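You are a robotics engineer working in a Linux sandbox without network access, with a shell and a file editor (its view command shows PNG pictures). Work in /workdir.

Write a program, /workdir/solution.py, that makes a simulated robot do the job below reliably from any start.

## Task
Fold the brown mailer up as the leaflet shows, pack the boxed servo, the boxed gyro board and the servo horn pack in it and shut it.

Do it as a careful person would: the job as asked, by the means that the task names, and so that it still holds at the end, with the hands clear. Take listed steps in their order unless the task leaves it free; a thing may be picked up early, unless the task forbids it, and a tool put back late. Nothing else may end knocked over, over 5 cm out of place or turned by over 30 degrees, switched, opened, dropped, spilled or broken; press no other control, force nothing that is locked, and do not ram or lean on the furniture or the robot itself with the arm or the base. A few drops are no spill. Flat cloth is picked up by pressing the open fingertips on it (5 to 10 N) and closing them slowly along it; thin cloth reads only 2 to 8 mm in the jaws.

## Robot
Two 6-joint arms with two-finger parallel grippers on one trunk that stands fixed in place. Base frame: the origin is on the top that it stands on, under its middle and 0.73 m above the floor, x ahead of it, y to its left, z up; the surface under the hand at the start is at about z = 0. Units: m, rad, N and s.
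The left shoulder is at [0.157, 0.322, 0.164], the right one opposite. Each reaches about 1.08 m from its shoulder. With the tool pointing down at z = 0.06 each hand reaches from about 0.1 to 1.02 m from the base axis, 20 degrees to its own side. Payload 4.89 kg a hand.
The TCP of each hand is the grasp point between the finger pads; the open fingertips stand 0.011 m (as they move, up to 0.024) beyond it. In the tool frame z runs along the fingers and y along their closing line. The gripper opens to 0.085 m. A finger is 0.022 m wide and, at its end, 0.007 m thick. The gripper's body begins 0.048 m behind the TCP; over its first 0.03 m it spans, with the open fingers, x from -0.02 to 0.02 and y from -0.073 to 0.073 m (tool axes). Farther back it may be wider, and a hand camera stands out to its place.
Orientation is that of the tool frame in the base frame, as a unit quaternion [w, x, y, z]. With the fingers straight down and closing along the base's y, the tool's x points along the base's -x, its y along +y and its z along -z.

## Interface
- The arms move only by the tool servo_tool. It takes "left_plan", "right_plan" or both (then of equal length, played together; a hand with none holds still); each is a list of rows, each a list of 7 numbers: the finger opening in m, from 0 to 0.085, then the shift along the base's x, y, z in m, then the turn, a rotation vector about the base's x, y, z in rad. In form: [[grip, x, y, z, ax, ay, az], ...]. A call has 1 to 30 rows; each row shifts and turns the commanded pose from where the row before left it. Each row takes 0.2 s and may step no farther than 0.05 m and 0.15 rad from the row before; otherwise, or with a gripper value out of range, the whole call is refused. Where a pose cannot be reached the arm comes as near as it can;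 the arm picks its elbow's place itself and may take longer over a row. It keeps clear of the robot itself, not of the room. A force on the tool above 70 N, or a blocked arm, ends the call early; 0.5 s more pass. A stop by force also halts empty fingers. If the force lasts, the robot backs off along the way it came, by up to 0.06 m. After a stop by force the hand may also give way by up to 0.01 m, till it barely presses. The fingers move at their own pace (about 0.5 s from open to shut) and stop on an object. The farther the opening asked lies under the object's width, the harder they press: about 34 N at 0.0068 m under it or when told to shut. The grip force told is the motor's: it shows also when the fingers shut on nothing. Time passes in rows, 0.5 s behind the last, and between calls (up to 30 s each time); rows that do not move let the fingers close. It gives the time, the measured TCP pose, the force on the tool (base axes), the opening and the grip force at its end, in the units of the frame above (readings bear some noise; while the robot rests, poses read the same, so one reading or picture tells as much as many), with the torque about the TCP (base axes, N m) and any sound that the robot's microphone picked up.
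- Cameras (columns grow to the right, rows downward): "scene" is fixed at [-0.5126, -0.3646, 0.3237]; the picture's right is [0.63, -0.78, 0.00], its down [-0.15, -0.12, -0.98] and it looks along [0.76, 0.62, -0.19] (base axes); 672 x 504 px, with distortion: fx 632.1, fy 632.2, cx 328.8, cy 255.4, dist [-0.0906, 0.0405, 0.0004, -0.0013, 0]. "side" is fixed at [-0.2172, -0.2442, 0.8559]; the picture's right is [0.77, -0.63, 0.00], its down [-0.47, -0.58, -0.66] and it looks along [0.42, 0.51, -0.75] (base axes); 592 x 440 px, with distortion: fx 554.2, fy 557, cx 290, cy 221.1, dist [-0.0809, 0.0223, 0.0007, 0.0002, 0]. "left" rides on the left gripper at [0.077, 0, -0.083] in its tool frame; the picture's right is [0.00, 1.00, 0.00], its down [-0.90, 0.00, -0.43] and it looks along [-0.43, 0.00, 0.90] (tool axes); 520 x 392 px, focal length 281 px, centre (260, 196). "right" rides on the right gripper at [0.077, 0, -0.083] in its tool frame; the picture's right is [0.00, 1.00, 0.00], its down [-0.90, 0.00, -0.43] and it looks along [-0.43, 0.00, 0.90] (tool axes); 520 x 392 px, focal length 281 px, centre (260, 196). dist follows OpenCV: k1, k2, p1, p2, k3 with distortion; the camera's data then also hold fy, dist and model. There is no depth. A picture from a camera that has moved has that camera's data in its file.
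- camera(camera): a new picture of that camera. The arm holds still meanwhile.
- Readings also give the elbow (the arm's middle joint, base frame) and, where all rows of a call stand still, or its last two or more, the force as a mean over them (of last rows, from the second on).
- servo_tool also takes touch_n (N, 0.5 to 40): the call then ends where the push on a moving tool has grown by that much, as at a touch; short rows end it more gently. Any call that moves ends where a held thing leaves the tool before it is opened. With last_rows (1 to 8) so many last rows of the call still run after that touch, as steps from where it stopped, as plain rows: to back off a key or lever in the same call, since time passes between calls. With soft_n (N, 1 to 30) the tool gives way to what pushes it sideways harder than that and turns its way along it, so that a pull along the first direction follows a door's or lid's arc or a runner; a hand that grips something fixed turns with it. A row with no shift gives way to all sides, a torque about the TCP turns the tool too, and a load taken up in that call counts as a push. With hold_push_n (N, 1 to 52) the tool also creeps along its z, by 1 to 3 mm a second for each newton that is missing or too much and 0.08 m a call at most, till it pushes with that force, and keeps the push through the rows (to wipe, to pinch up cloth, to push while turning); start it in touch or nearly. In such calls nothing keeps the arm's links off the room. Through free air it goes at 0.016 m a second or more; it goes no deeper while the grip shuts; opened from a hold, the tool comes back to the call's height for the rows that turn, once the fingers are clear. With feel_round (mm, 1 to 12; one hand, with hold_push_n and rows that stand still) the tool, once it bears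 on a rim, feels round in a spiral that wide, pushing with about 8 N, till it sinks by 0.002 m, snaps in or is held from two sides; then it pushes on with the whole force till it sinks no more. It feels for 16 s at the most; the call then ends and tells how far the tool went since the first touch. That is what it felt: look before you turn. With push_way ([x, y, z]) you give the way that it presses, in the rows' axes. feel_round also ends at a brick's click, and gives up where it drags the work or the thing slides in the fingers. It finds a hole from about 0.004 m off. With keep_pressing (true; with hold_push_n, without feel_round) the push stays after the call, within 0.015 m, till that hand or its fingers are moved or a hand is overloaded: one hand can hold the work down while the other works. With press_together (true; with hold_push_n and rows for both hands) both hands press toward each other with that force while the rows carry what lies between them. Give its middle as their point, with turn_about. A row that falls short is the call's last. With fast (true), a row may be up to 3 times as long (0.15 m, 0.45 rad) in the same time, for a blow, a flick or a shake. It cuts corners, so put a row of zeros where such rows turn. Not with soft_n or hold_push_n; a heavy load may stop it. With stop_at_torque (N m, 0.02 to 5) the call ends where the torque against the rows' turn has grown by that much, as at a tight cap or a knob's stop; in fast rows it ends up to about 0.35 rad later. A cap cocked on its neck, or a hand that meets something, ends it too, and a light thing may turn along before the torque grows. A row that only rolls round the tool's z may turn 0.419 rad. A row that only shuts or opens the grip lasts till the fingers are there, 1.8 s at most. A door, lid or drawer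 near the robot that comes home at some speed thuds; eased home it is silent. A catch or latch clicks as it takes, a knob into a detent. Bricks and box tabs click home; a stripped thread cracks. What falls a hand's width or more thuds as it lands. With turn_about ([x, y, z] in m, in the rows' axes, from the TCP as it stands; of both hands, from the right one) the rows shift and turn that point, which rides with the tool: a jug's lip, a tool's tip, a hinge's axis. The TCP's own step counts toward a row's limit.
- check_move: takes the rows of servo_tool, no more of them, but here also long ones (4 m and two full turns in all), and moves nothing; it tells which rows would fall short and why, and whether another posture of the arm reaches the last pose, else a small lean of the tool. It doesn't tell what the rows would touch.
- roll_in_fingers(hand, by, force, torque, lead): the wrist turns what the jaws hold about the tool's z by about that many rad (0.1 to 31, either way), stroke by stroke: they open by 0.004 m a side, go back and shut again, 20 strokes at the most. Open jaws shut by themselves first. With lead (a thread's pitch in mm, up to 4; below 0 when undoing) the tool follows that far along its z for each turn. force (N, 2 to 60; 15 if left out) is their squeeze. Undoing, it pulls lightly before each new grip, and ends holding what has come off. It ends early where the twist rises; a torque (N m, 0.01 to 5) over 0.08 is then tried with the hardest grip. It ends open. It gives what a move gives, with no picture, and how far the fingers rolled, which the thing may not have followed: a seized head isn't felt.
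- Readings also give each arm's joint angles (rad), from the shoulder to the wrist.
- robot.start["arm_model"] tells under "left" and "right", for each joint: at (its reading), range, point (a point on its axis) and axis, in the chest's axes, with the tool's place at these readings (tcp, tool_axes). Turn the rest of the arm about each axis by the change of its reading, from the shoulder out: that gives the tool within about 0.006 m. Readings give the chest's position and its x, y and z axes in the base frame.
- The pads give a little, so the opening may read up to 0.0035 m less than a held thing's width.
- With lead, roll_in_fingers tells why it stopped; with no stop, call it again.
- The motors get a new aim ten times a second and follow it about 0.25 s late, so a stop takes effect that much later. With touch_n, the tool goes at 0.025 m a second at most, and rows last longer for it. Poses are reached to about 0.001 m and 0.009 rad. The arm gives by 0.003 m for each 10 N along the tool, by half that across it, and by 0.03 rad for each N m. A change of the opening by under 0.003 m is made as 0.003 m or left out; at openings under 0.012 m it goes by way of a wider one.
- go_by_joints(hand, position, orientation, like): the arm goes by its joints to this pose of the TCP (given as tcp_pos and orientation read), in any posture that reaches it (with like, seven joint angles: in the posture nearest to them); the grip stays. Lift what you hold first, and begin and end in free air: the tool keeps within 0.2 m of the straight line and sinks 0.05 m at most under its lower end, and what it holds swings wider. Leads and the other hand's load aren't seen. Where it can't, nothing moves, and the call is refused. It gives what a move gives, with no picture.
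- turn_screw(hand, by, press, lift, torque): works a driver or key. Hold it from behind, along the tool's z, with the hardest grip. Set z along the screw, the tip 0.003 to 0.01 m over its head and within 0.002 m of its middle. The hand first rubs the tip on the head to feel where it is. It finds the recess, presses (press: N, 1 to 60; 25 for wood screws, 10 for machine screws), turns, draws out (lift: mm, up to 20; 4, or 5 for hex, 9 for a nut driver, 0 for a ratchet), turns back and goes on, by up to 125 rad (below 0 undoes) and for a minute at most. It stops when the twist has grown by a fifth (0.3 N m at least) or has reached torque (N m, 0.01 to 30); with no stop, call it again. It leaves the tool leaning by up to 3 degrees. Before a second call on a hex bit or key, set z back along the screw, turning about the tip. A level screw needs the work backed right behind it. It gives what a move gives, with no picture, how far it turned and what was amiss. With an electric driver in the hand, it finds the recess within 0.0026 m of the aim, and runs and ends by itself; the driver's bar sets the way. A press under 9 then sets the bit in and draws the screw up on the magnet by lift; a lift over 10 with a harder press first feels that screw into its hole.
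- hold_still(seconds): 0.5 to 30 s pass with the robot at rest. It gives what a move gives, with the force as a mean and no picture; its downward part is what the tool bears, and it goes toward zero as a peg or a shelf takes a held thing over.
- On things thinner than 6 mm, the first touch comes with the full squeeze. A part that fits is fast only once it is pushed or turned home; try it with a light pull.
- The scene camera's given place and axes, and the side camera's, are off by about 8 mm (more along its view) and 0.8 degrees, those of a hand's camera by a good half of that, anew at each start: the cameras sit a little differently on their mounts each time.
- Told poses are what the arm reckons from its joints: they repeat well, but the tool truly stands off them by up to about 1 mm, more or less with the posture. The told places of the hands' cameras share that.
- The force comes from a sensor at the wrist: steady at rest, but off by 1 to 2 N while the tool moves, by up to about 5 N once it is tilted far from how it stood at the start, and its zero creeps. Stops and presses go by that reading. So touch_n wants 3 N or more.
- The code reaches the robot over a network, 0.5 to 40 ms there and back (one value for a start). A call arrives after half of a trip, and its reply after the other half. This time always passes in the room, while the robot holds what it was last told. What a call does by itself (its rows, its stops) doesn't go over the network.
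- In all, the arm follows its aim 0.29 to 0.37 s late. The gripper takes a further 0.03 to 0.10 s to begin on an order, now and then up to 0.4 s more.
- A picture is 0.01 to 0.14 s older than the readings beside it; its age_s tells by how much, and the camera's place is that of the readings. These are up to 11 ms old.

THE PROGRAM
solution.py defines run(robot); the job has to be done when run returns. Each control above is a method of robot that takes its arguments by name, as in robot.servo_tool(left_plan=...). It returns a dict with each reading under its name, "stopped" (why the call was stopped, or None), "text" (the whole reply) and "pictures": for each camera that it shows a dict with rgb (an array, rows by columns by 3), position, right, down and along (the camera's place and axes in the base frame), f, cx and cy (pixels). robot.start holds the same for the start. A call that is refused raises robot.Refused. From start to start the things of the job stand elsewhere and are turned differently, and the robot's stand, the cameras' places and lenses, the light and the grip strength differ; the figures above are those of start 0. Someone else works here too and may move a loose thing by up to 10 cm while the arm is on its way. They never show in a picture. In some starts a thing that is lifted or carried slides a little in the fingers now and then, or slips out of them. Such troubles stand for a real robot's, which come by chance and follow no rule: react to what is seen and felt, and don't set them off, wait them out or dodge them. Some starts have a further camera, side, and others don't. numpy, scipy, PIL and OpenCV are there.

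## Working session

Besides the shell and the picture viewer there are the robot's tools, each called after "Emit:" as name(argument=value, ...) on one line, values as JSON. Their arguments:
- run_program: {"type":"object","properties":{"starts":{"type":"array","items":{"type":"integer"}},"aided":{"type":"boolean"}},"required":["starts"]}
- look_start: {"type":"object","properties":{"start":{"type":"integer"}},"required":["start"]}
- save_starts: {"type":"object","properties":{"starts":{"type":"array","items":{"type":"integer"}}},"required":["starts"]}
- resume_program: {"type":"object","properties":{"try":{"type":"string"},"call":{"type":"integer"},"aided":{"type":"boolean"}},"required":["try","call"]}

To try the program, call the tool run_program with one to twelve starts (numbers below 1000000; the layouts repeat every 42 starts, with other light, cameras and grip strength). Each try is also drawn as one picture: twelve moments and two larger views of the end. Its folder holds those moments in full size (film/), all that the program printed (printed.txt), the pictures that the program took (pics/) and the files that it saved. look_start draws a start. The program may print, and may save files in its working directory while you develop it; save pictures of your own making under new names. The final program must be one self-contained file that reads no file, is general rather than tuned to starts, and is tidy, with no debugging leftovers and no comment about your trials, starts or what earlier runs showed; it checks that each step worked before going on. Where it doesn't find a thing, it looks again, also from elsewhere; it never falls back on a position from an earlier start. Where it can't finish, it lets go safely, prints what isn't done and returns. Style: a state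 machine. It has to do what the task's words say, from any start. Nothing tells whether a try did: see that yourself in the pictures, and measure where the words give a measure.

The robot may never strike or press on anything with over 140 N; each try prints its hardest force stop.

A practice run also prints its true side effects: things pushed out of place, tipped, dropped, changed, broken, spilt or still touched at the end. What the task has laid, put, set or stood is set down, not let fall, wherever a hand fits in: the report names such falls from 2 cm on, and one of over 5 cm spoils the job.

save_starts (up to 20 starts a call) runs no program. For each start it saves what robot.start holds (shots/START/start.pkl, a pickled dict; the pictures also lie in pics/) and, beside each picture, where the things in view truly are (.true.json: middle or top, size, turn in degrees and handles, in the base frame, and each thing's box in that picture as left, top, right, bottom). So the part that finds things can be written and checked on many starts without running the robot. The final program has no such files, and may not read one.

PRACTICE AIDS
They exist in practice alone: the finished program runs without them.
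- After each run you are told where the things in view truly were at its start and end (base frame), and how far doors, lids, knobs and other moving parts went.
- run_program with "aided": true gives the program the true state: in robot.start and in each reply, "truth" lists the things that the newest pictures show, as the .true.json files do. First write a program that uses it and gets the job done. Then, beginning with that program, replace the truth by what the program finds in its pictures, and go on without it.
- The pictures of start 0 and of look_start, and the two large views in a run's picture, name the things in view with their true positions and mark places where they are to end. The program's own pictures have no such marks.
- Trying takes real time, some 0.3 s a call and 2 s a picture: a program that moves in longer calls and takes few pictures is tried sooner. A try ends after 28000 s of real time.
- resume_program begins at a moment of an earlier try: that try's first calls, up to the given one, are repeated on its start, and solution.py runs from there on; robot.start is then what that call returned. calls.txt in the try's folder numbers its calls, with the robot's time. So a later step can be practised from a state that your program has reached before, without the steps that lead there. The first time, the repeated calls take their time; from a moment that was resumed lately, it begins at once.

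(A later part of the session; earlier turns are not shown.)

```bash
cd /workdir; ls; wc -l parts/*.py solution.py; cat mk.sh mock.sh; ls runs | tail -20
```

```text
__pycache__
common.py
exp
mk.sh
mock.sh
parts
parts_060
pics
runs
shots
solution.py
start0
v
   253 parts/p1_geometry.py
   365 parts/p2_arms.py
   487 parts/p3_strokes.py
   296 parts/p4_fit.py
    91 parts/p5_pictures.py
   129 parts/p6_room.py
   286 parts/p7_find.py
    97 parts/p8_eyes.py
   371 parts/p9_work.py
   329 parts/pa_job.py
  2704 solution.py
  5408 total
#!/bin/bash
cd /workdir; cat parts/p[1-9a-c]_*.py "$@" > solution.py; python3 -m py_compile solution.py
#!/bin/bash
# builds a copy without dev files and runs the mock on it in the background
cd /workdir; mkdir -p /tmp/mk; cat parts/p[1-9a-c]_*.py > /tmp/mk/solution.py
OMP_NUM_THREADS=1 nohup nice -n 15 python3 exp/mock.py "$@" > /tmp/mock_all.txt 2>&1 &
060_start73
060_start75
060_start80
060_start83
061_start65
062_start65
063_start104
063_start107
063_start122
063_start125
063_start85
063_start86
063_start87
063_start88
063_start90
063_start91
063_start92
063_start99
064_start91
065_start91
```

```bash
cd /workdir; cat parts/pa_job.py
```

```text
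# ---------------------------------------------------------------- the job

STANDING = 72.0
CREASE_TIME = 6.0
TABS = 2
# Where each part is set down across the mailer, and where it is pushed to.
BERTHS = {"boxed servo": (23, 48), "boxed gyro board": (-26, -50), "servo horn pack": (-2, -2)}
MOST_TRIES = {"place_blank": 30, "recover": 25, "right_back": 15, "pack": 10, "seek": 8}


def ear_operation(folds, side, wall):
    strokes = back_ear_strokes if wall == "back" else front_ear_strokes
    return Operation(strokes(folds, side), front_holds(folds, side))


def side_operation(strokes, folds, side):
    return Operation(strokes(folds, side), front_holds(folds, side))


class Job(Worker):
    """A state machine: each state does one step, and what is then seen decides on the next state."""

    def __init__(self, robot):
        super().__init__(robot)
        self.done = set()
        self.station = None
        self.upset = self.cramped = False
        self.rightings = 0
        self.clicks = Counter()
        self.tries = Counter()

    @property
    def folds(self):
        return self.scene.mailer.folds

    def next_state(self):
        """The first step that is not done, as its name and what it is about; None when all is done."""
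        if self.upset:
            return "recover",
        if self.scene is None:
            return "search",
        if self.cramped:
            return "shift_mailer",
        folds = self.folds
        for name in PARTS:
            if name not in self.scene.parts and name not in self.done:
                return "seek", name
        if folds["front"] < 55:
            return ("raise_front",) if self.blank_suits(self.scene.mailer, 0.002) else ("place_blank",)
        if "back" not in self.done:
            return ("raise_back",) if folds["back"] < 62 else ("press_back",)
        sides = sorted(SIDES, key=lambda side: -SIDES[side] * np.cos(self.scene.mailer.yaw))
        for side, wall in itertools.product(sides, ("back", "front")):
            if folds[f"{side} {wall} ear"] < STANDING:
                return "fold_ear", side, wall
        for side in sorted(sides, key=lambda side: folds[side + " outer"] < 25):
            if side + " wall" not in self.done:
                if folds[side + " outer"] < 25:
                    return "lift_side", side
                upright = folds["back"] > (87, 86, 84.5, 0)[self.rightings] and not is_rolled(folds, side)
                return ("roll_side", side) if upright or (self.rightings and is_rolled(folds, side)) else ("right_back", side)
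        for name in BERTHS:
            if name not in self.done:
                return "pack", name
        if folds["back"] + folds["lid"] > 172:
            return None
        for side in sides:
            if side + " wing" not in self.done or folds[side + " wing"] < 82:
                return "fold_wing", side
        stiff = folds["flap"] < 40 and folds["lid"] < 25 and self.tries["bend_flap",] < 2
        return ("bend_flap",) if stiff else ("shut_lid",)

    def run(self):
        try:
            while state := self.next_state():
                self.step(state)
            print("The mailer is packed and shut.")
        except Trouble as trouble:
            print(f"The mailer is not finished: {trouble}. Done so far: {', '.join(sorted(self.done)) or 'nothing'}.")
        for action, *about in ([self.back_out], *([self.retire, hand] for hand in HANDS)):
            try:
                action(*about)
            except Trouble as trouble:
                print(f"While clearing off, {trouble}.")

    def step(self, state):
        name, *about = state
        self.tries[state] += 1
        if self.tries[state] > MOST_TRIES.get(name, 5) or self.tries[NoWay, state] > 3 or self.tries[Knock, state] > 1:
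            raise Trouble(f"the step '{' '.join(state)}' does not work")
        print(*state)
        try:
            getattr(self, name)(*about)
            self.upset, self.just_found = False, name == "recover"
        except Trouble as trouble:
            print(f"  {trouble}")
            self.tries[type(trouble), state] += 1
            self.upset = True
            if isinstance(trouble, NoWay) and name != "recover" and self.tries[NoWay, state] > 1:
                self.cramped = bool(self.scene) and self.folds["front"] > 55

    # states

    def recover(self):
        self.back_out()
        if self.scene:
            unlocked = [side + " outer" for side in SIDES if side + " wall" not in self.done and is_rolled(self.folds, side)]
            pictures = self.look(doubtful=unlocked + loose_folds(self.folds))
            for name in PARTS:
                self.note_packed(name, pictures)

    def note_packed(self, name, pictures):
        if all(is_rolled(self.folds, side) for side in SIDES) and lies_within(pictures, name, self.scene.mailer):
            self.done.add(name)
            self.scene.parts.pop(name, None)

    def search(self):
        self.survey(FROM_ABOVE if self.tries["search",] % 2 else FROM_AROUND)

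    def seek(self, name):
        self.find_part(name)

    def shift_mailer(self):
        """Tries another place for the mailer, where the arms found no way at this one."""
        self.cramped = False
        self.carry(self.wanted, elsewhere=True)
        self.look()

    def front_operation(self):
        return Operation(front_strokes(self.folds), base_holds(self.folds))

    @cached_property
    def back_stations(self):
        folds = self.folds | {"front": sprung_back(FRONT_TOP)}
        operations = [Operation(carrying_strokes(folds)), Operation(back_strokes(folds, FIRST_LIFT), side_holds(folds))]
        return list(itertools.islice(self.scene.stations(operations, Placed(BETWEEN_ARMS, self.scene.mailer.yaw), 0.03), 3))

    def blank_suits(self, blank, room=STATION_ROOM):
        """Whether the front wall can be raised there, and the mailer then be slid on by it to raise the back."""
        raised = Mailer(blank.centre, blank.yaw, {"front": sprung_back(FRONT_TOP)})
        return self.scene.fit(blank, self.front_operation(), room, room) and any(
            self.scene.plan_carry(raised, station) for station in self.back_stations)

    def place_blank(self):
        """One push of the flat blank toward a place where both arms have room to raise the front wall."""
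        scene = self.scene
        stations = filter(self.blank_suits, scene.stations([self.front_operation()], scene.mailer, 0.04))
        for station in itertools.chain(filter(None, [self.station]), itertools.islice(stations, 4)):
            plan = scene.plan_pushes(station, self.blank_suits)
            if plan:
                break
        else:
            raise NoWay("the blank cannot be pushed to a place with room for the arms")
        self.station = station
        self.clear_away(np.vstack([footprint(places[0], fit) for fit, places in plan]
                                  + [place.world(FLAT_CARD) for _, places in plan for place in places]))
        fit, places = plan[0]
        self.push_blank(fit)
        scene.mailer = places[-1]
        self.look()

    def crease(self, fit, step=0.008, seconds=CREASE_TIME):
        """Folds a panel beyond its place, keeps it there so that the crease sets, and tells where it should come back to."""
        self.play(fit.hand, fit.stroke.parts["fold"], step)
        self.arms.wait(seconds)
        self.play(fit.hand, fit.stroke.parts["back"])
        self.leave(fit.hand, fit.stroke)
        return {name: angle for name, angle in fit.stroke.parts["leave"][-1][2].items() if angle != fit.stroke.folds[name]}

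    def raise_panel(self, fit, force):
        """Finds a flat panel's edge by touch, works the fingers under it and folds it up."""
        hand, stroke, mailer = fit.hand, fit.stroke, self.scene.mailer
        self.approach(hand, stroke)
        if "walk" in stroke.parts:
            self.feel_down(hand, 0.016)
            inward = mailer.axes @ stroke.notes["inward"]
            self.arms.stand(hand, 16, hold_push_n=force, push_way=inward.tolist())
            offset = self.arms.pose(hand)[0] - mailer.place(stroke.parts["felt"][0][0])[0]
            if abs(offset @ inward) > 0.007:
                raise Trouble("the card's edge was not felt")
            self.play(hand, stroke.parts["walk"], shift=offset)
        return self.crease(fit)

    def raise_front(self):
        expected = self.raise_panel(self.prepare(self.front_operation()), 10)
        self.release()
        self.look(expected | {side + " front ear": -8.0 for side in SIDES}, ["front"])

    def raise_back(self):
        """Raises the back wall by the flap's edge; where the arms lack room to do it at once, in two goes."""
        folds = self.folds
        operation = Operation(back_strokes(folds, BACK_LIFT), side_holds(folds))
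        if folds["back"] < 30 and not self.scene.fit(self.scene.mailer, operation):
            operation = Operation(back_strokes(folds, FIRST_LIFT), side_holds(folds))
        self.look({"back": self.raise_panel(self.prepare(operation), 9)["back"] - 7}, ["back", "flap"])

    def press_back(self):
        count = self.tries["press_back",]
        fit = self.prepare(Operation(back_press_strokes(self.folds, 20 if count == 1 else 22), side_holds(self.folds)))
        self.approach(fit.hand, fit.stroke)
        self.crease(fit, 0.006)
        expected = {"back": 89.0, "front": 80.0} | {side + " back ear": -20.0 for side in SIDES}
        self.look(expected, [*expected, "flap"])
        if self.folds["back"] > (86.5, 85, 80)[min(count, 3) - 1]:
            self.done.add("back")

    def fold_ear(self, side, wall):
        later = [ear_operation(self.folds | {side + " back ear": 95}, side, "front")] if wall == "back" else []
        fit = self.prepare(ear_operation(self.folds, side, wall), *later)
        self.approach(fit.hand, fit.stroke)
        self.crease(fit, 0.006)
        self.look({f"{side} {wall} ear": 92.0}, ["back", f"{side} {wall} ear"])

    def lift_side(self, side):
        if self.folds[side + " top"] > 20:
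            raise NoWay(f"the {side} wall has fallen back outside the ears")
        lifted_folds = self.folds | {side + " outer": 40}
        fit = self.prepare(side_operation(lift_strokes, self.folds, side), side_operation(roll_strokes, lifted_folds, side),
                           side_operation(upright_strokes, lifted_folds, side))
        self.raise_panel(fit, 7)
        self.look({side + " outer": 40.0}, [side + " outer", *(name for name in loose_folds(self.folds) if name == "back")])

    def right_back(self, side):
        righting, rolling = (side_operation(strokes, self.folds, side) for strokes in (upright_strokes, roll_strokes))
        if not self.scene.fit(self.scene.mailer, rolling, 0.002):
            self.carry([rolling, righting])
        fit = self.prepare(righting, rolling)
        self.approach(fit.hand, fit.stroke)
        self.crease(fit, 0.006, 2 + 4 * self.rightings)
        self.rightings += 1
        self.look({"back": 87.0}, ["back", side + " wing"])

    def roll_side(self, side):
        """Rolls the inner wall over the ears, draws it down till its tabs click, and presses it home."""
        fit = self.prepare(side_operation(roll_strokes, self.folds, side))
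        hand, stroke, arms = fit.hand, fit.stroke, self.arms
        self.approach(hand, stroke)
        if not is_rolled(self.folds, side):
            self.clicks[side] = arms.clicks
        self.rightings = 0

        def clicks():
            return arms.clicks - self.clicks[side]

        self.play(hand, stroke.parts["fold"], 0.008)
        self.play(hand, stroke.parts["shut"], 0.005)
        arms.set_grip(hand, 0.0, 3)
        for _ in range(3):
            arms.set_grip(hand, PINCH_OPEN, 3)
            self.play(hand, stroke.parts["leave"][:1], 0.004, shift=0.003 * UP)
            arms.set_grip(hand, 0.007, 3)
            for _ in range(4):
                if clicks() < TABS:
                    arms.shift(hand, -0.003 * UP, 0.001)
            if clicks() >= TABS:
                break
        arms.set_grip(hand, PINCH_OPEN, 3)
        self.leave(hand, stroke)
        if not clicks():
            self.look(dict(zip(side_panels(side), (50.0, *SPRUNG_ROLL))), [side + " outer", "back", side + " wing"])
            if not is_rolled(self.folds, side):
                return
            self.go(hand, self.scene.mailer.place(stroke.parts["leave"][-1][0]))
        self.play(hand, stroke.parts["seat"], 0.01)
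        arms.shift(hand, -0.016 * UP, 0.002, touch_n=4)
        arms.stand(hand, 8, hold_push_n=20, push_way=[0, 0, -1])
        if clicks() < TABS:
            arms.stand(hand, 10, hold_push_n=32, push_way=[0, 0, -1])
        arms.shift(hand, 0.05 * UP)
        self.trails[hand] = []
        self.look(dict.fromkeys(boxed_in(side), 90.0), [side + " outer", "back"])
        self.tries["seat", side] += 1
        if is_rolled(self.folds, side) and clicks() + self.tries["seat", side] > TABS:
            self.done.add(side + " wall")

    def pack(self, name):
        scene = self.scene
        hands = [hand for hand in HANDS if scene.fit_grasp(scene.parts[name], packing_grasps(name), (hand,))]
        if not hands:
            self.park(name)
            return
        fit = self.prepare(Operation(packing_strokes(self.folds, name, *BERTHS[name]), hands=hands))
        grasp = scene.fit_grasp(scene.parts[name], packing_grasps(name), (fit.hand,))
        if not grasp:
            raise Trouble(f"the {name} is out of reach")
        self.pick(name, grasp)
        hand, keys = fit.hand, fit.stroke.parts
        self.make_way(fit)
        self.go(hand, scene.mailer.place(keys["come"][0][0]))
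        self.glance(hand)
        self.set_down(scene.mailer, keys["come"][:-1], keys["leave"][0][1])
        if "push" in keys:
            self.play(hand, keys["leave"][:1])
            self.play(hand, keys["push"][:1], 0.01)
            self.play(hand, keys["push"][1:], 0.008)
            self.trails[hand] = []
        else:
            self.leave(hand, fit.stroke)
        self.note_packed(name, self.look())

    def fold_wing(self, side):
        fit = self.prepare(side_operation(wing_strokes, self.folds, side))
        self.approach(fit.hand, fit.stroke)
        self.look(self.crease(fit))
        self.done.add(side + " wing")

    def bend_flap(self):
        holds = top_holds(self.folds)
        fit = self.prepare(Operation(flap_strokes(self.folds), holds), Operation(lid_strokes(lid_shape(self.folds, *FLAP_REST)), holds))
        self.approach(fit.hand, fit.stroke)
        self.arms.set_grip(fit.hand, fit.stroke.parts["fold"][0][1], 3)
        self.look(self.crease(fit, seconds=4), ["lid", "flap"])

    def shut_lid(self):
        fit = self.prepare(Operation(lid_strokes(self.folds), top_holds(self.folds)))
        hand, keys = fit.hand, fit.stroke.parts
        self.approach(hand, fit.stroke)
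        self.play(hand, keys["fold"], 0.005, touch_n=35)
        self.play(hand, keys["shut"], 0.005, touch_n=35)
        self.arms.shift(hand, -0.008 * UP, 0.002, touch_n=6)
        self.leave(hand, fit.stroke)
        self.release()
        self.look({"lid": 90.0, "flap": 90.0}, ["lid"])


def run(robot):
    Job(robot).run()
```

```bash
cd /workdir; ./mock.sh 3 41 7 23 1 4 38 15 12 30; cat parts/p9_work.py
```

```text
# ---------------------------------------------------------------- working

SKIMMING = 0.001


class Worker:
    """Carries strokes out, moves the mailer and the parts about, and keeps the scene up to date."""

    def __init__(self, robot):
        self.arms = Arms(robot)
        self.eyes = Eyes(self.arms)
        self.scene = None
        self.holder, self.hold = None, None
        self.carrier, self.load = None, None
        self.free_front = 0.0
        self.lost = {}
        self.wanted = ()
        self.trails = {hand: [] for hand in HANDS}
        self.rests = {hand: 0 for hand in HANDS}
        self.just_found = False

    # moving

    def cloud(self):
        return self.scene.cloud() if self.scene else UNSEEN

    def travel(self, hand, pose):
        self.trails[hand] = []
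        margins = (0.035, self.scene.inset) if hand == self.carrier else ()
        for _ in range(3):
            if not self.arms.travel(hand, pose, self.arms.surroundings(hand, self.cloud(), *margins)):
                break
            self.check_load()
            if self.arms.miss(hand, pose) < 0.006:
                return
        if self.scene and (joints := solve_joints(hand, pose)) is not None:
            self.scene.barred.append((hand, joints))
        raise NoWay(f"there is no free way for the {hand} hand")

    def rest(self, hand):
        pose = skeleton(hand, RESTS[self.rests[hand]])[0]
        if self.arms.miss(hand, pose) > 0.01:
            self.travel(hand, pose)

    def retire(self, hand):
        """Takes a hand to its waiting posture; where the other one bars the way, that one draws back first."""
        try:
            self.rest(hand)
        except NoWay:
            self.rests[other(hand)] = 0
            self.rest(other(hand))
            self.rest(hand)

    def make_way(self, fit):
        self.rests[other(fit.hand)] = fit.rest

    def go(self, hand, pose, opening=None):
        """Takes a hand to a pose, with the other one out of the way unless it holds the mailer."""
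        if self.holder != other(hand):
            self.retire(other(hand))
        if opening is not None:
            self.arms.grip[hand] = opening
        self.travel(hand, pose)

    def pass_keys(self, hand, keys, step, **options):
        """Goes through (pose, opening) keys and tells how many it passed; card that slips off the fingers does not stop it."""
        passed = 0
        for _ in range(8):
            poses, openings = zip(*keys[passed:])
            if self.arms.follow(hand, poses, step, None if hand == self.carrier else openings, **options):
                return len(keys)
            self.check_load()
            passed += int(np.argmin([self.arms.miss(hand, pose) + abs(self.arms.opening(hand) - opening) for pose, opening in keys[passed:]]))
            if "left the tool" not in self.arms.reading["stopped"]:
                break
            passed = min(passed + 1, len(keys) - 1)
        return passed

    def through(self, hand, keys, step, **options):
        """Goes through keys, and keeps them as the trail by which the hand can get out again."""
        self.trails[hand] = self.trails[hand] or keys[:1]
        passed = self.pass_keys(hand, keys, step, **options)
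        self.trails[hand] += keys[:passed]
        if passed < len(keys):
            raise Trouble(f"the {hand} hand was stopped")

    def play(self, hand, keys, step=0.02, frame=None, shift=0.0, **options):
        placed = [((frame or self.scene.mailer).place(pose), opening) for pose, opening, _ in keys]
        self.through(hand, [((place + shift, axes), opening) for (place, axes), opening in placed], step, **options)

    def feel_down(self, hand, depth, force=4):
        if self.arms.shift(hand, -depth * UP, 0.002, touch_n=force):
            raise Trouble(f"the {hand} hand felt nothing under it")

    def approach(self, hand, stroke, shift=0.0):
        """Comes to the start of a stroke on the mailer, with a last glance at it on the way."""
        pose, opening, _ = stroke.parts["come"][0]
        self.go(hand, self.scene.mailer.place(pose), opening)
        self.glance(hand)
        self.play(hand, stroke.parts["come"], shift=shift)

    def leave(self, hand, stroke):
        self.play(hand, stroke.parts["leave"], 0.025)
        self.trails[hand] = []

    def back_out(self):
        """Puts down what is carried, and takes both hands out of the mailer the way they went in."""
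        if self.carrier:
            self.put_aside()
        for hand in sorted(HANDS, key=lambda name: name == self.holder):
            if hand == self.holder:
                self.release()
            elif trail := self.trails[hand]:
                del trail[len(trail) - self.pass_keys(hand, trail[::-1], 0.012):]
                if trail:
                    raise Trouble(f"the {hand} hand is stuck")

    # looking

    def view(self, points, distance, slants, hands=HANDS, least=0.75):
        """A picture of the points from the best free place, or None; a hand that hides too many of them lets go."""
        if self.holder:
            neighbours = {other(self.holder): self.arms.body(self.holder)}
            share, hand, pose = self.eyes.best_view(neighbours, points, distance, slants, self.cloud())
            if share < least:
                self.release()
        if not self.holder:
            neighbours = {hand: RESTING[other(hand)][self.rests[other(hand)]] for hand in hands}
            share, hand, pose = self.eyes.best_view(neighbours, points, distance, slants, self.cloud())
        if hand is None:
            return None
        try:
            self.go(hand, pose)
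        except NoWay:
            return None
        return self.eyes.take(hand)

    def view_twice(self, hand, points, distance, slants):
        """A list of one pair of pictures taken a little apart, or an empty one."""
        first = self.view(points, distance, slants, (hand,))
        if not first:
            return []
        (place, axes), space = self.arms.aim[hand], self.arms.surroundings(hand, self.cloud())
        beside = [(place + 0.05 * heading(angle * DEG), axes) for angle in (135, 45, 225, 315)]
        self.arms.follow(hand, [max(beside, key=lambda pose: min(0.0, space.room(solve_joints(hand, pose))))] * 2, 0.03)
        return [(first, self.eyes.take(hand))]

    def survey(self, slants):
        """Finds the table, what stands on it, the flat mailer and the parts."""
        for hand in HANDS:
            self.arms.shift(hand, max(0.0, CLEAR_HEIGHT - self.arms.aim[hand][0][2]) * UP, 0.045)
        pairs, behind = [], []
        for hand in HANDS[::-1]:
            behind += self.view_twice(hand, BEHIND_SHOULDERS[hand], 0.42, FROM_AROUND)
            for spot in SURVEY[hand]:
                pairs += self.view_twice(hand, np.array([*spot, 0.0]) + 0.28 * PATCH, SURVEY_HEIGHT, slants)
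        pictures = [picture for pair in pairs for picture in pair]
        self.eyes.settle_colours(pictures)
        blank = self.eyes.find_blank(pictures)
        if blank is None:
            raise Trouble("the mailer is not in sight")
        standing = np.vstack([standing_points(*pair) for pair in pairs + behind])
        table = Scene(table_bounds(pictures[::2], blank), FAR_AWAY, blank)
        parts = {name: part for name in PARTS for part in [best_part(pictures, name, table)] if part}
        known = cKDTree(np.vstack([blank.cloud()] + [part.cloud() for part in parts.values()])[:, :2])
        standing = standing[(standing[:, 2] > 0.07) | (known.query(standing[:, :2])[0] > 0.015)]
        self.scene = Scene((table.low, table.high), obstacle_cloud(standing), blank)
        self.scene.parts = parts

    def glance(self, hand):
        """Makes sure, by a picture from where the hand is, that nobody has moved the mailer."""
        if not self.holder and not self.just_found:
            found = fit_mailer([self.eyes.take(hand)], self.scene.mailer, self.eyes.mounts, (14, 8, 4))
            if found.count > 40 and (found.agreement < 0.25 or found.mailer.apart(self.scene.mailer) > 0.008):
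                raise Trouble("the mailer is not where it was")

    def look(self, expected=None, doubtful=()):
        """Measures the mailer's place and the folds that should have come to the expected angles; gives the pictures."""
        belief = self.scene.mailer = self.scene.mailer.bent(expected or {})
        views = [FROM_ABOVE, *(from_aside(belief, *bearings) for bearings in ((45, 135), (225, 315), (0,), (180,)))]
        pictures = []
        for count, slants in enumerate(views, 1):
            pictures += filter(None, [self.view(belief.cloud()[::8], 0.42, slants, least=0.5 if pictures else 0.75)])
            if pictures and count in ((1, 3) if is_flat(belief.folds) and not doubtful else (3, 5)):
                mailer = self.eyes.measure(pictures, belief, doubtful or list(expected or ()))
                if mailer:
                    self.scene.mailer = mailer
                    return pictures
        raise Trouble("the mailer does not look as it should")

    def find_part(self, name):
        """Looks for a part where it was last, and then all over the table."""
        last = self.scene.parts.pop(name, self.lost.pop(name, None))
        spots = [(last.centre[:2], 0.4)] if last else []
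        spots += [(spot, 0.5) for hand in HANDS for spot in SURVEY[hand]]
        for slants in (FROM_ABOVE, FROM_AROUND):
            for spot, distance in spots:
                picture = self.view(np.array([*spot, 0.0]) + 0.4 * distance * PATCH, distance, slants)
                part = picture and best_part([picture], name, self.scene, last)
                if part:
                    self.scene.parts[name] = part
                    return part
        raise Trouble(f"the {name} is not in sight")

    # holding and moving the mailer

    def take_hold(self, hand, hold):
        if (hand, hold.spot) == (self.holder, self.hold and self.hold.spot):
            return
        self.release()
        mailer = self.scene.mailer
        if "press" in hold.notes:
            self.approach(hand, hold)
            self.arms.shift(hand, -0.02 * UP, 0.004, touch_n=5)
            self.arms.stand(hand, 6, hold_push_n=hold.notes["press"], keep_pressing=True, push_way=[0, 0, -1])
            held = self.arms.force(hand)[2] > 0.5 * hold.notes["press"]
        else:
            self.free_front = mailer.folds["front"]
            self.approach(hand, hold, -0.049 * np.cos(self.free_front * DEG) * mailer.axes[:, 1])
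            self.play(hand, hold.parts["hold"] * 3, 0.006)
            held = 0.0012 < self.arms.opening(hand) < 0.006
            self.scene.mailer = mailer.bent({"front": 90.0})
        self.holder, self.hold = hand, hold
        if not held:
            raise Trouble("the mailer is not held")

    def release(self):
        if self.holder:
            hand, keys = self.holder, self.hold.parts["come"]
            if "press" not in self.hold.notes and "front" in loose_folds(self.scene.mailer.folds):
                self.scene.mailer = self.scene.mailer.bent({"front": self.free_front})
            self.holder, self.hold = None, None
            self.arms.set_grip(hand, keys[0][1], 3)
            self.play(hand, keys[::-1], 0.03)
            self.trails[hand] = []

    def prepare(self, operation, *later):
        """A fit for an operation, with the mailer moved to where there is one and the parts out of the way."""
        scene, fit, self.wanted = self.scene, None, (operation, *later)
        if self.holder:
            kept = [hold for hold in operation.holds if hold.spot == self.hold.spot]
            fit = kept and scene.fit(scene.mailer, Operation(operation.strokes, kept, (other(self.holder),)), 0.003)
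        fit = fit or scene.fit(scene.mailer, operation)
        if not fit:
            self.carry(self.wanted)
            fit = scene.fit(scene.mailer, operation, -0.004)
            if not fit:
                raise NoWay("the arms have no room")
        self.clear_away(footprint(scene.mailer, fit, operation.card))
        if fit.hold:
            self.take_hold(other(fit.hand), fit.hold)
        else:
            self.release()
        self.make_way(fit)
        return fit

    def carry(self, operations, elsewhere=False):
        """Slides the mailer, held by its front wall, to the nearest place that suits the operations."""
        self.release()
        scene = self.scene
        jammed = [part for part in scene.parts.values() if not scene.fit_grasp(part, any_grasps(part.name))]
        plan = scene.beset_by(jammed).plan_move(operations, jammed, 0.07 * elsewhere)
        if plan is None:
            raise NoWay("there is no place with room for the arms")
        fit, places = plan
        low = card_dots(scene.mailer.folds)
        self.clear_away(np.vstack([place.world(low[low[:, 2] < 30]) for place in places]), jammed)
        self.make_way(fit)
        self.take_hold(fit.hand, fit.stroke)
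        grip = fit.stroke.parts["hold"][0][0]
        arrived = self.arms.follow(fit.hand, [place.place(grip) for place in places], 0.014)
        stand = min(places, key=lambda place: self.arms.miss(fit.hand, place.place(grip)))
        scene.mailer = Mailer(stand.centre, stand.yaw, scene.mailer.folds)
        if not arrived or not self.arms.squeezes(fit.hand):
            raise Trouble("the mailer did not come along")
        self.release()

    def push_blank(self, fit):
        hand, stroke = fit.hand, fit.stroke
        self.make_way(fit)
        self.approach(hand, stroke)
        self.feel_down(hand, 0.016)
        keys = stroke.parts["push"]
        table = self.arms.pose(hand)[0][2] - keys[0][0][0][2]
        self.arms.shift(hand, SKIMMING * UP)
        self.play(hand, keys, 0.01, shift=(table + SKIMMING) * UP, touch_n=25)
        self.leave(hand, stroke)

    # handling the parts

    def clear_away(self, busy, spared=()):
        """Parks the parts that lie in the way."""
        tree = cKDTree(busy[:, :2])
        for name, part in list(self.scene.parts.items()):
            if part not in spared and tree.query(part.cloud()[:, :2])[0].min() < 0.025:
                self.park(name, busy)

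    def park(self, name, busy=FAR_AWAY):
        self.release()
        plan = self.scene.plan_parking(self.scene.parts[name], busy)
        if plan is None:
            raise NoWay(f"the {name} cannot be moved")
        grasp, *parking = plan
        self.pick(name, grasp)
        self.set_on_table(*parking)

    def pick(self, name, grasp):
        hand, keys, span = grasp.hand, grasp.stroke.parts["come"], grasp.stroke.notes["span"]
        expected = self.scene.parts[name]
        self.make_way(grasp)
        self.go(hand, expected.place(keys[0][0]), keys[0][1])
        part = best_part([self.eyes.take(hand)], name, self.scene, expected)
        if part is None or np.linalg.norm(part.centre - expected.centre) > 0.02:
            self.find_part(name)
            raise Trouble(f"the {name} has been moved")
        self.scene.parts[name] = part
        if not self.scene.fit_grasp(part, [grasp.stroke], (hand,)):
            raise Trouble(f"the {name} lies out of this grasp's reach")
        self.play(hand, keys, frame=part)
        self.arms.set_grip(hand, span - 0.004, 4)
        if not self.arms.squeezes(hand) or not -0.005 < self.arms.opening(hand) - span < 0.009:
            self.lose(name, part)
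            raise Trouble(f"the {name} is not in the fingers")
        self.carrier, self.load = hand, (name, grasp.stroke)
        del self.scene.parts[name]
        self.play(hand, keys[::-1], frame=part)
        self.check_load()

    def lose(self, name, near):
        """Notes that a part has to be looked for, and where first."""
        self.scene.parts.pop(name, None)
        self.lost[name] = near

    def check_load(self):
        """Notes where a part has slipped out of the fingers."""
        hand = self.carrier
        if hand and not self.arms.squeezes(hand):
            name = self.load[0]
            self.carrier, self.load, self.trails[hand] = None, None, self.trails[hand][:1]
            self.lose(name, Part(name, self.arms.tip(hand), 0.0))
            raise Trouble(f"the {name} has slipped out")

    def set_down(self, frame, keys, opening):
        """Lowers the carried part along the keys till it bears, and lets go of it."""
        hand = self.carrier
        self.play(hand, keys, frame=frame)
        self.arms.shift(hand, -0.022 * UP, 0.002, touch_n=3)
        self.check_load()
        self.carrier, self.load = None, None
        self.arms.set_grip(hand, opening, 3)

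    def set_on_table(self, place, fit):
        hand, (name, stroke) = self.carrier, self.load
        first, _, (last, opening, folds) = keys = stroke.parts["come"]
        self.make_way(fit)
        self.go(hand, place.place(first[0]))
        self.set_down(place, [first, ((last[0] + 0.012 * UP, last[1]), opening, folds)], opening)
        self.scene.parts[name] = place
        self.play(hand, keys[-2::-1], frame=place)
        self.trails[hand] = []

    def put_aside(self):
        """Sets the carried part down on the nearest free place of the table."""
        hand, (name, stroke) = self.carrier, self.load
        self.through(hand, self.trails[hand][:1] or [(self.arms.pose(hand), 0.0)], 0.012)
        parking = self.scene.free_place(Part(name, self.arms.tip(hand), 0.0), hand, stroke, FAR_AWAY)
        if parking is None:
            raise Trouble(f"there is no free place for the {name}")
        self.set_on_table(*parking)
```

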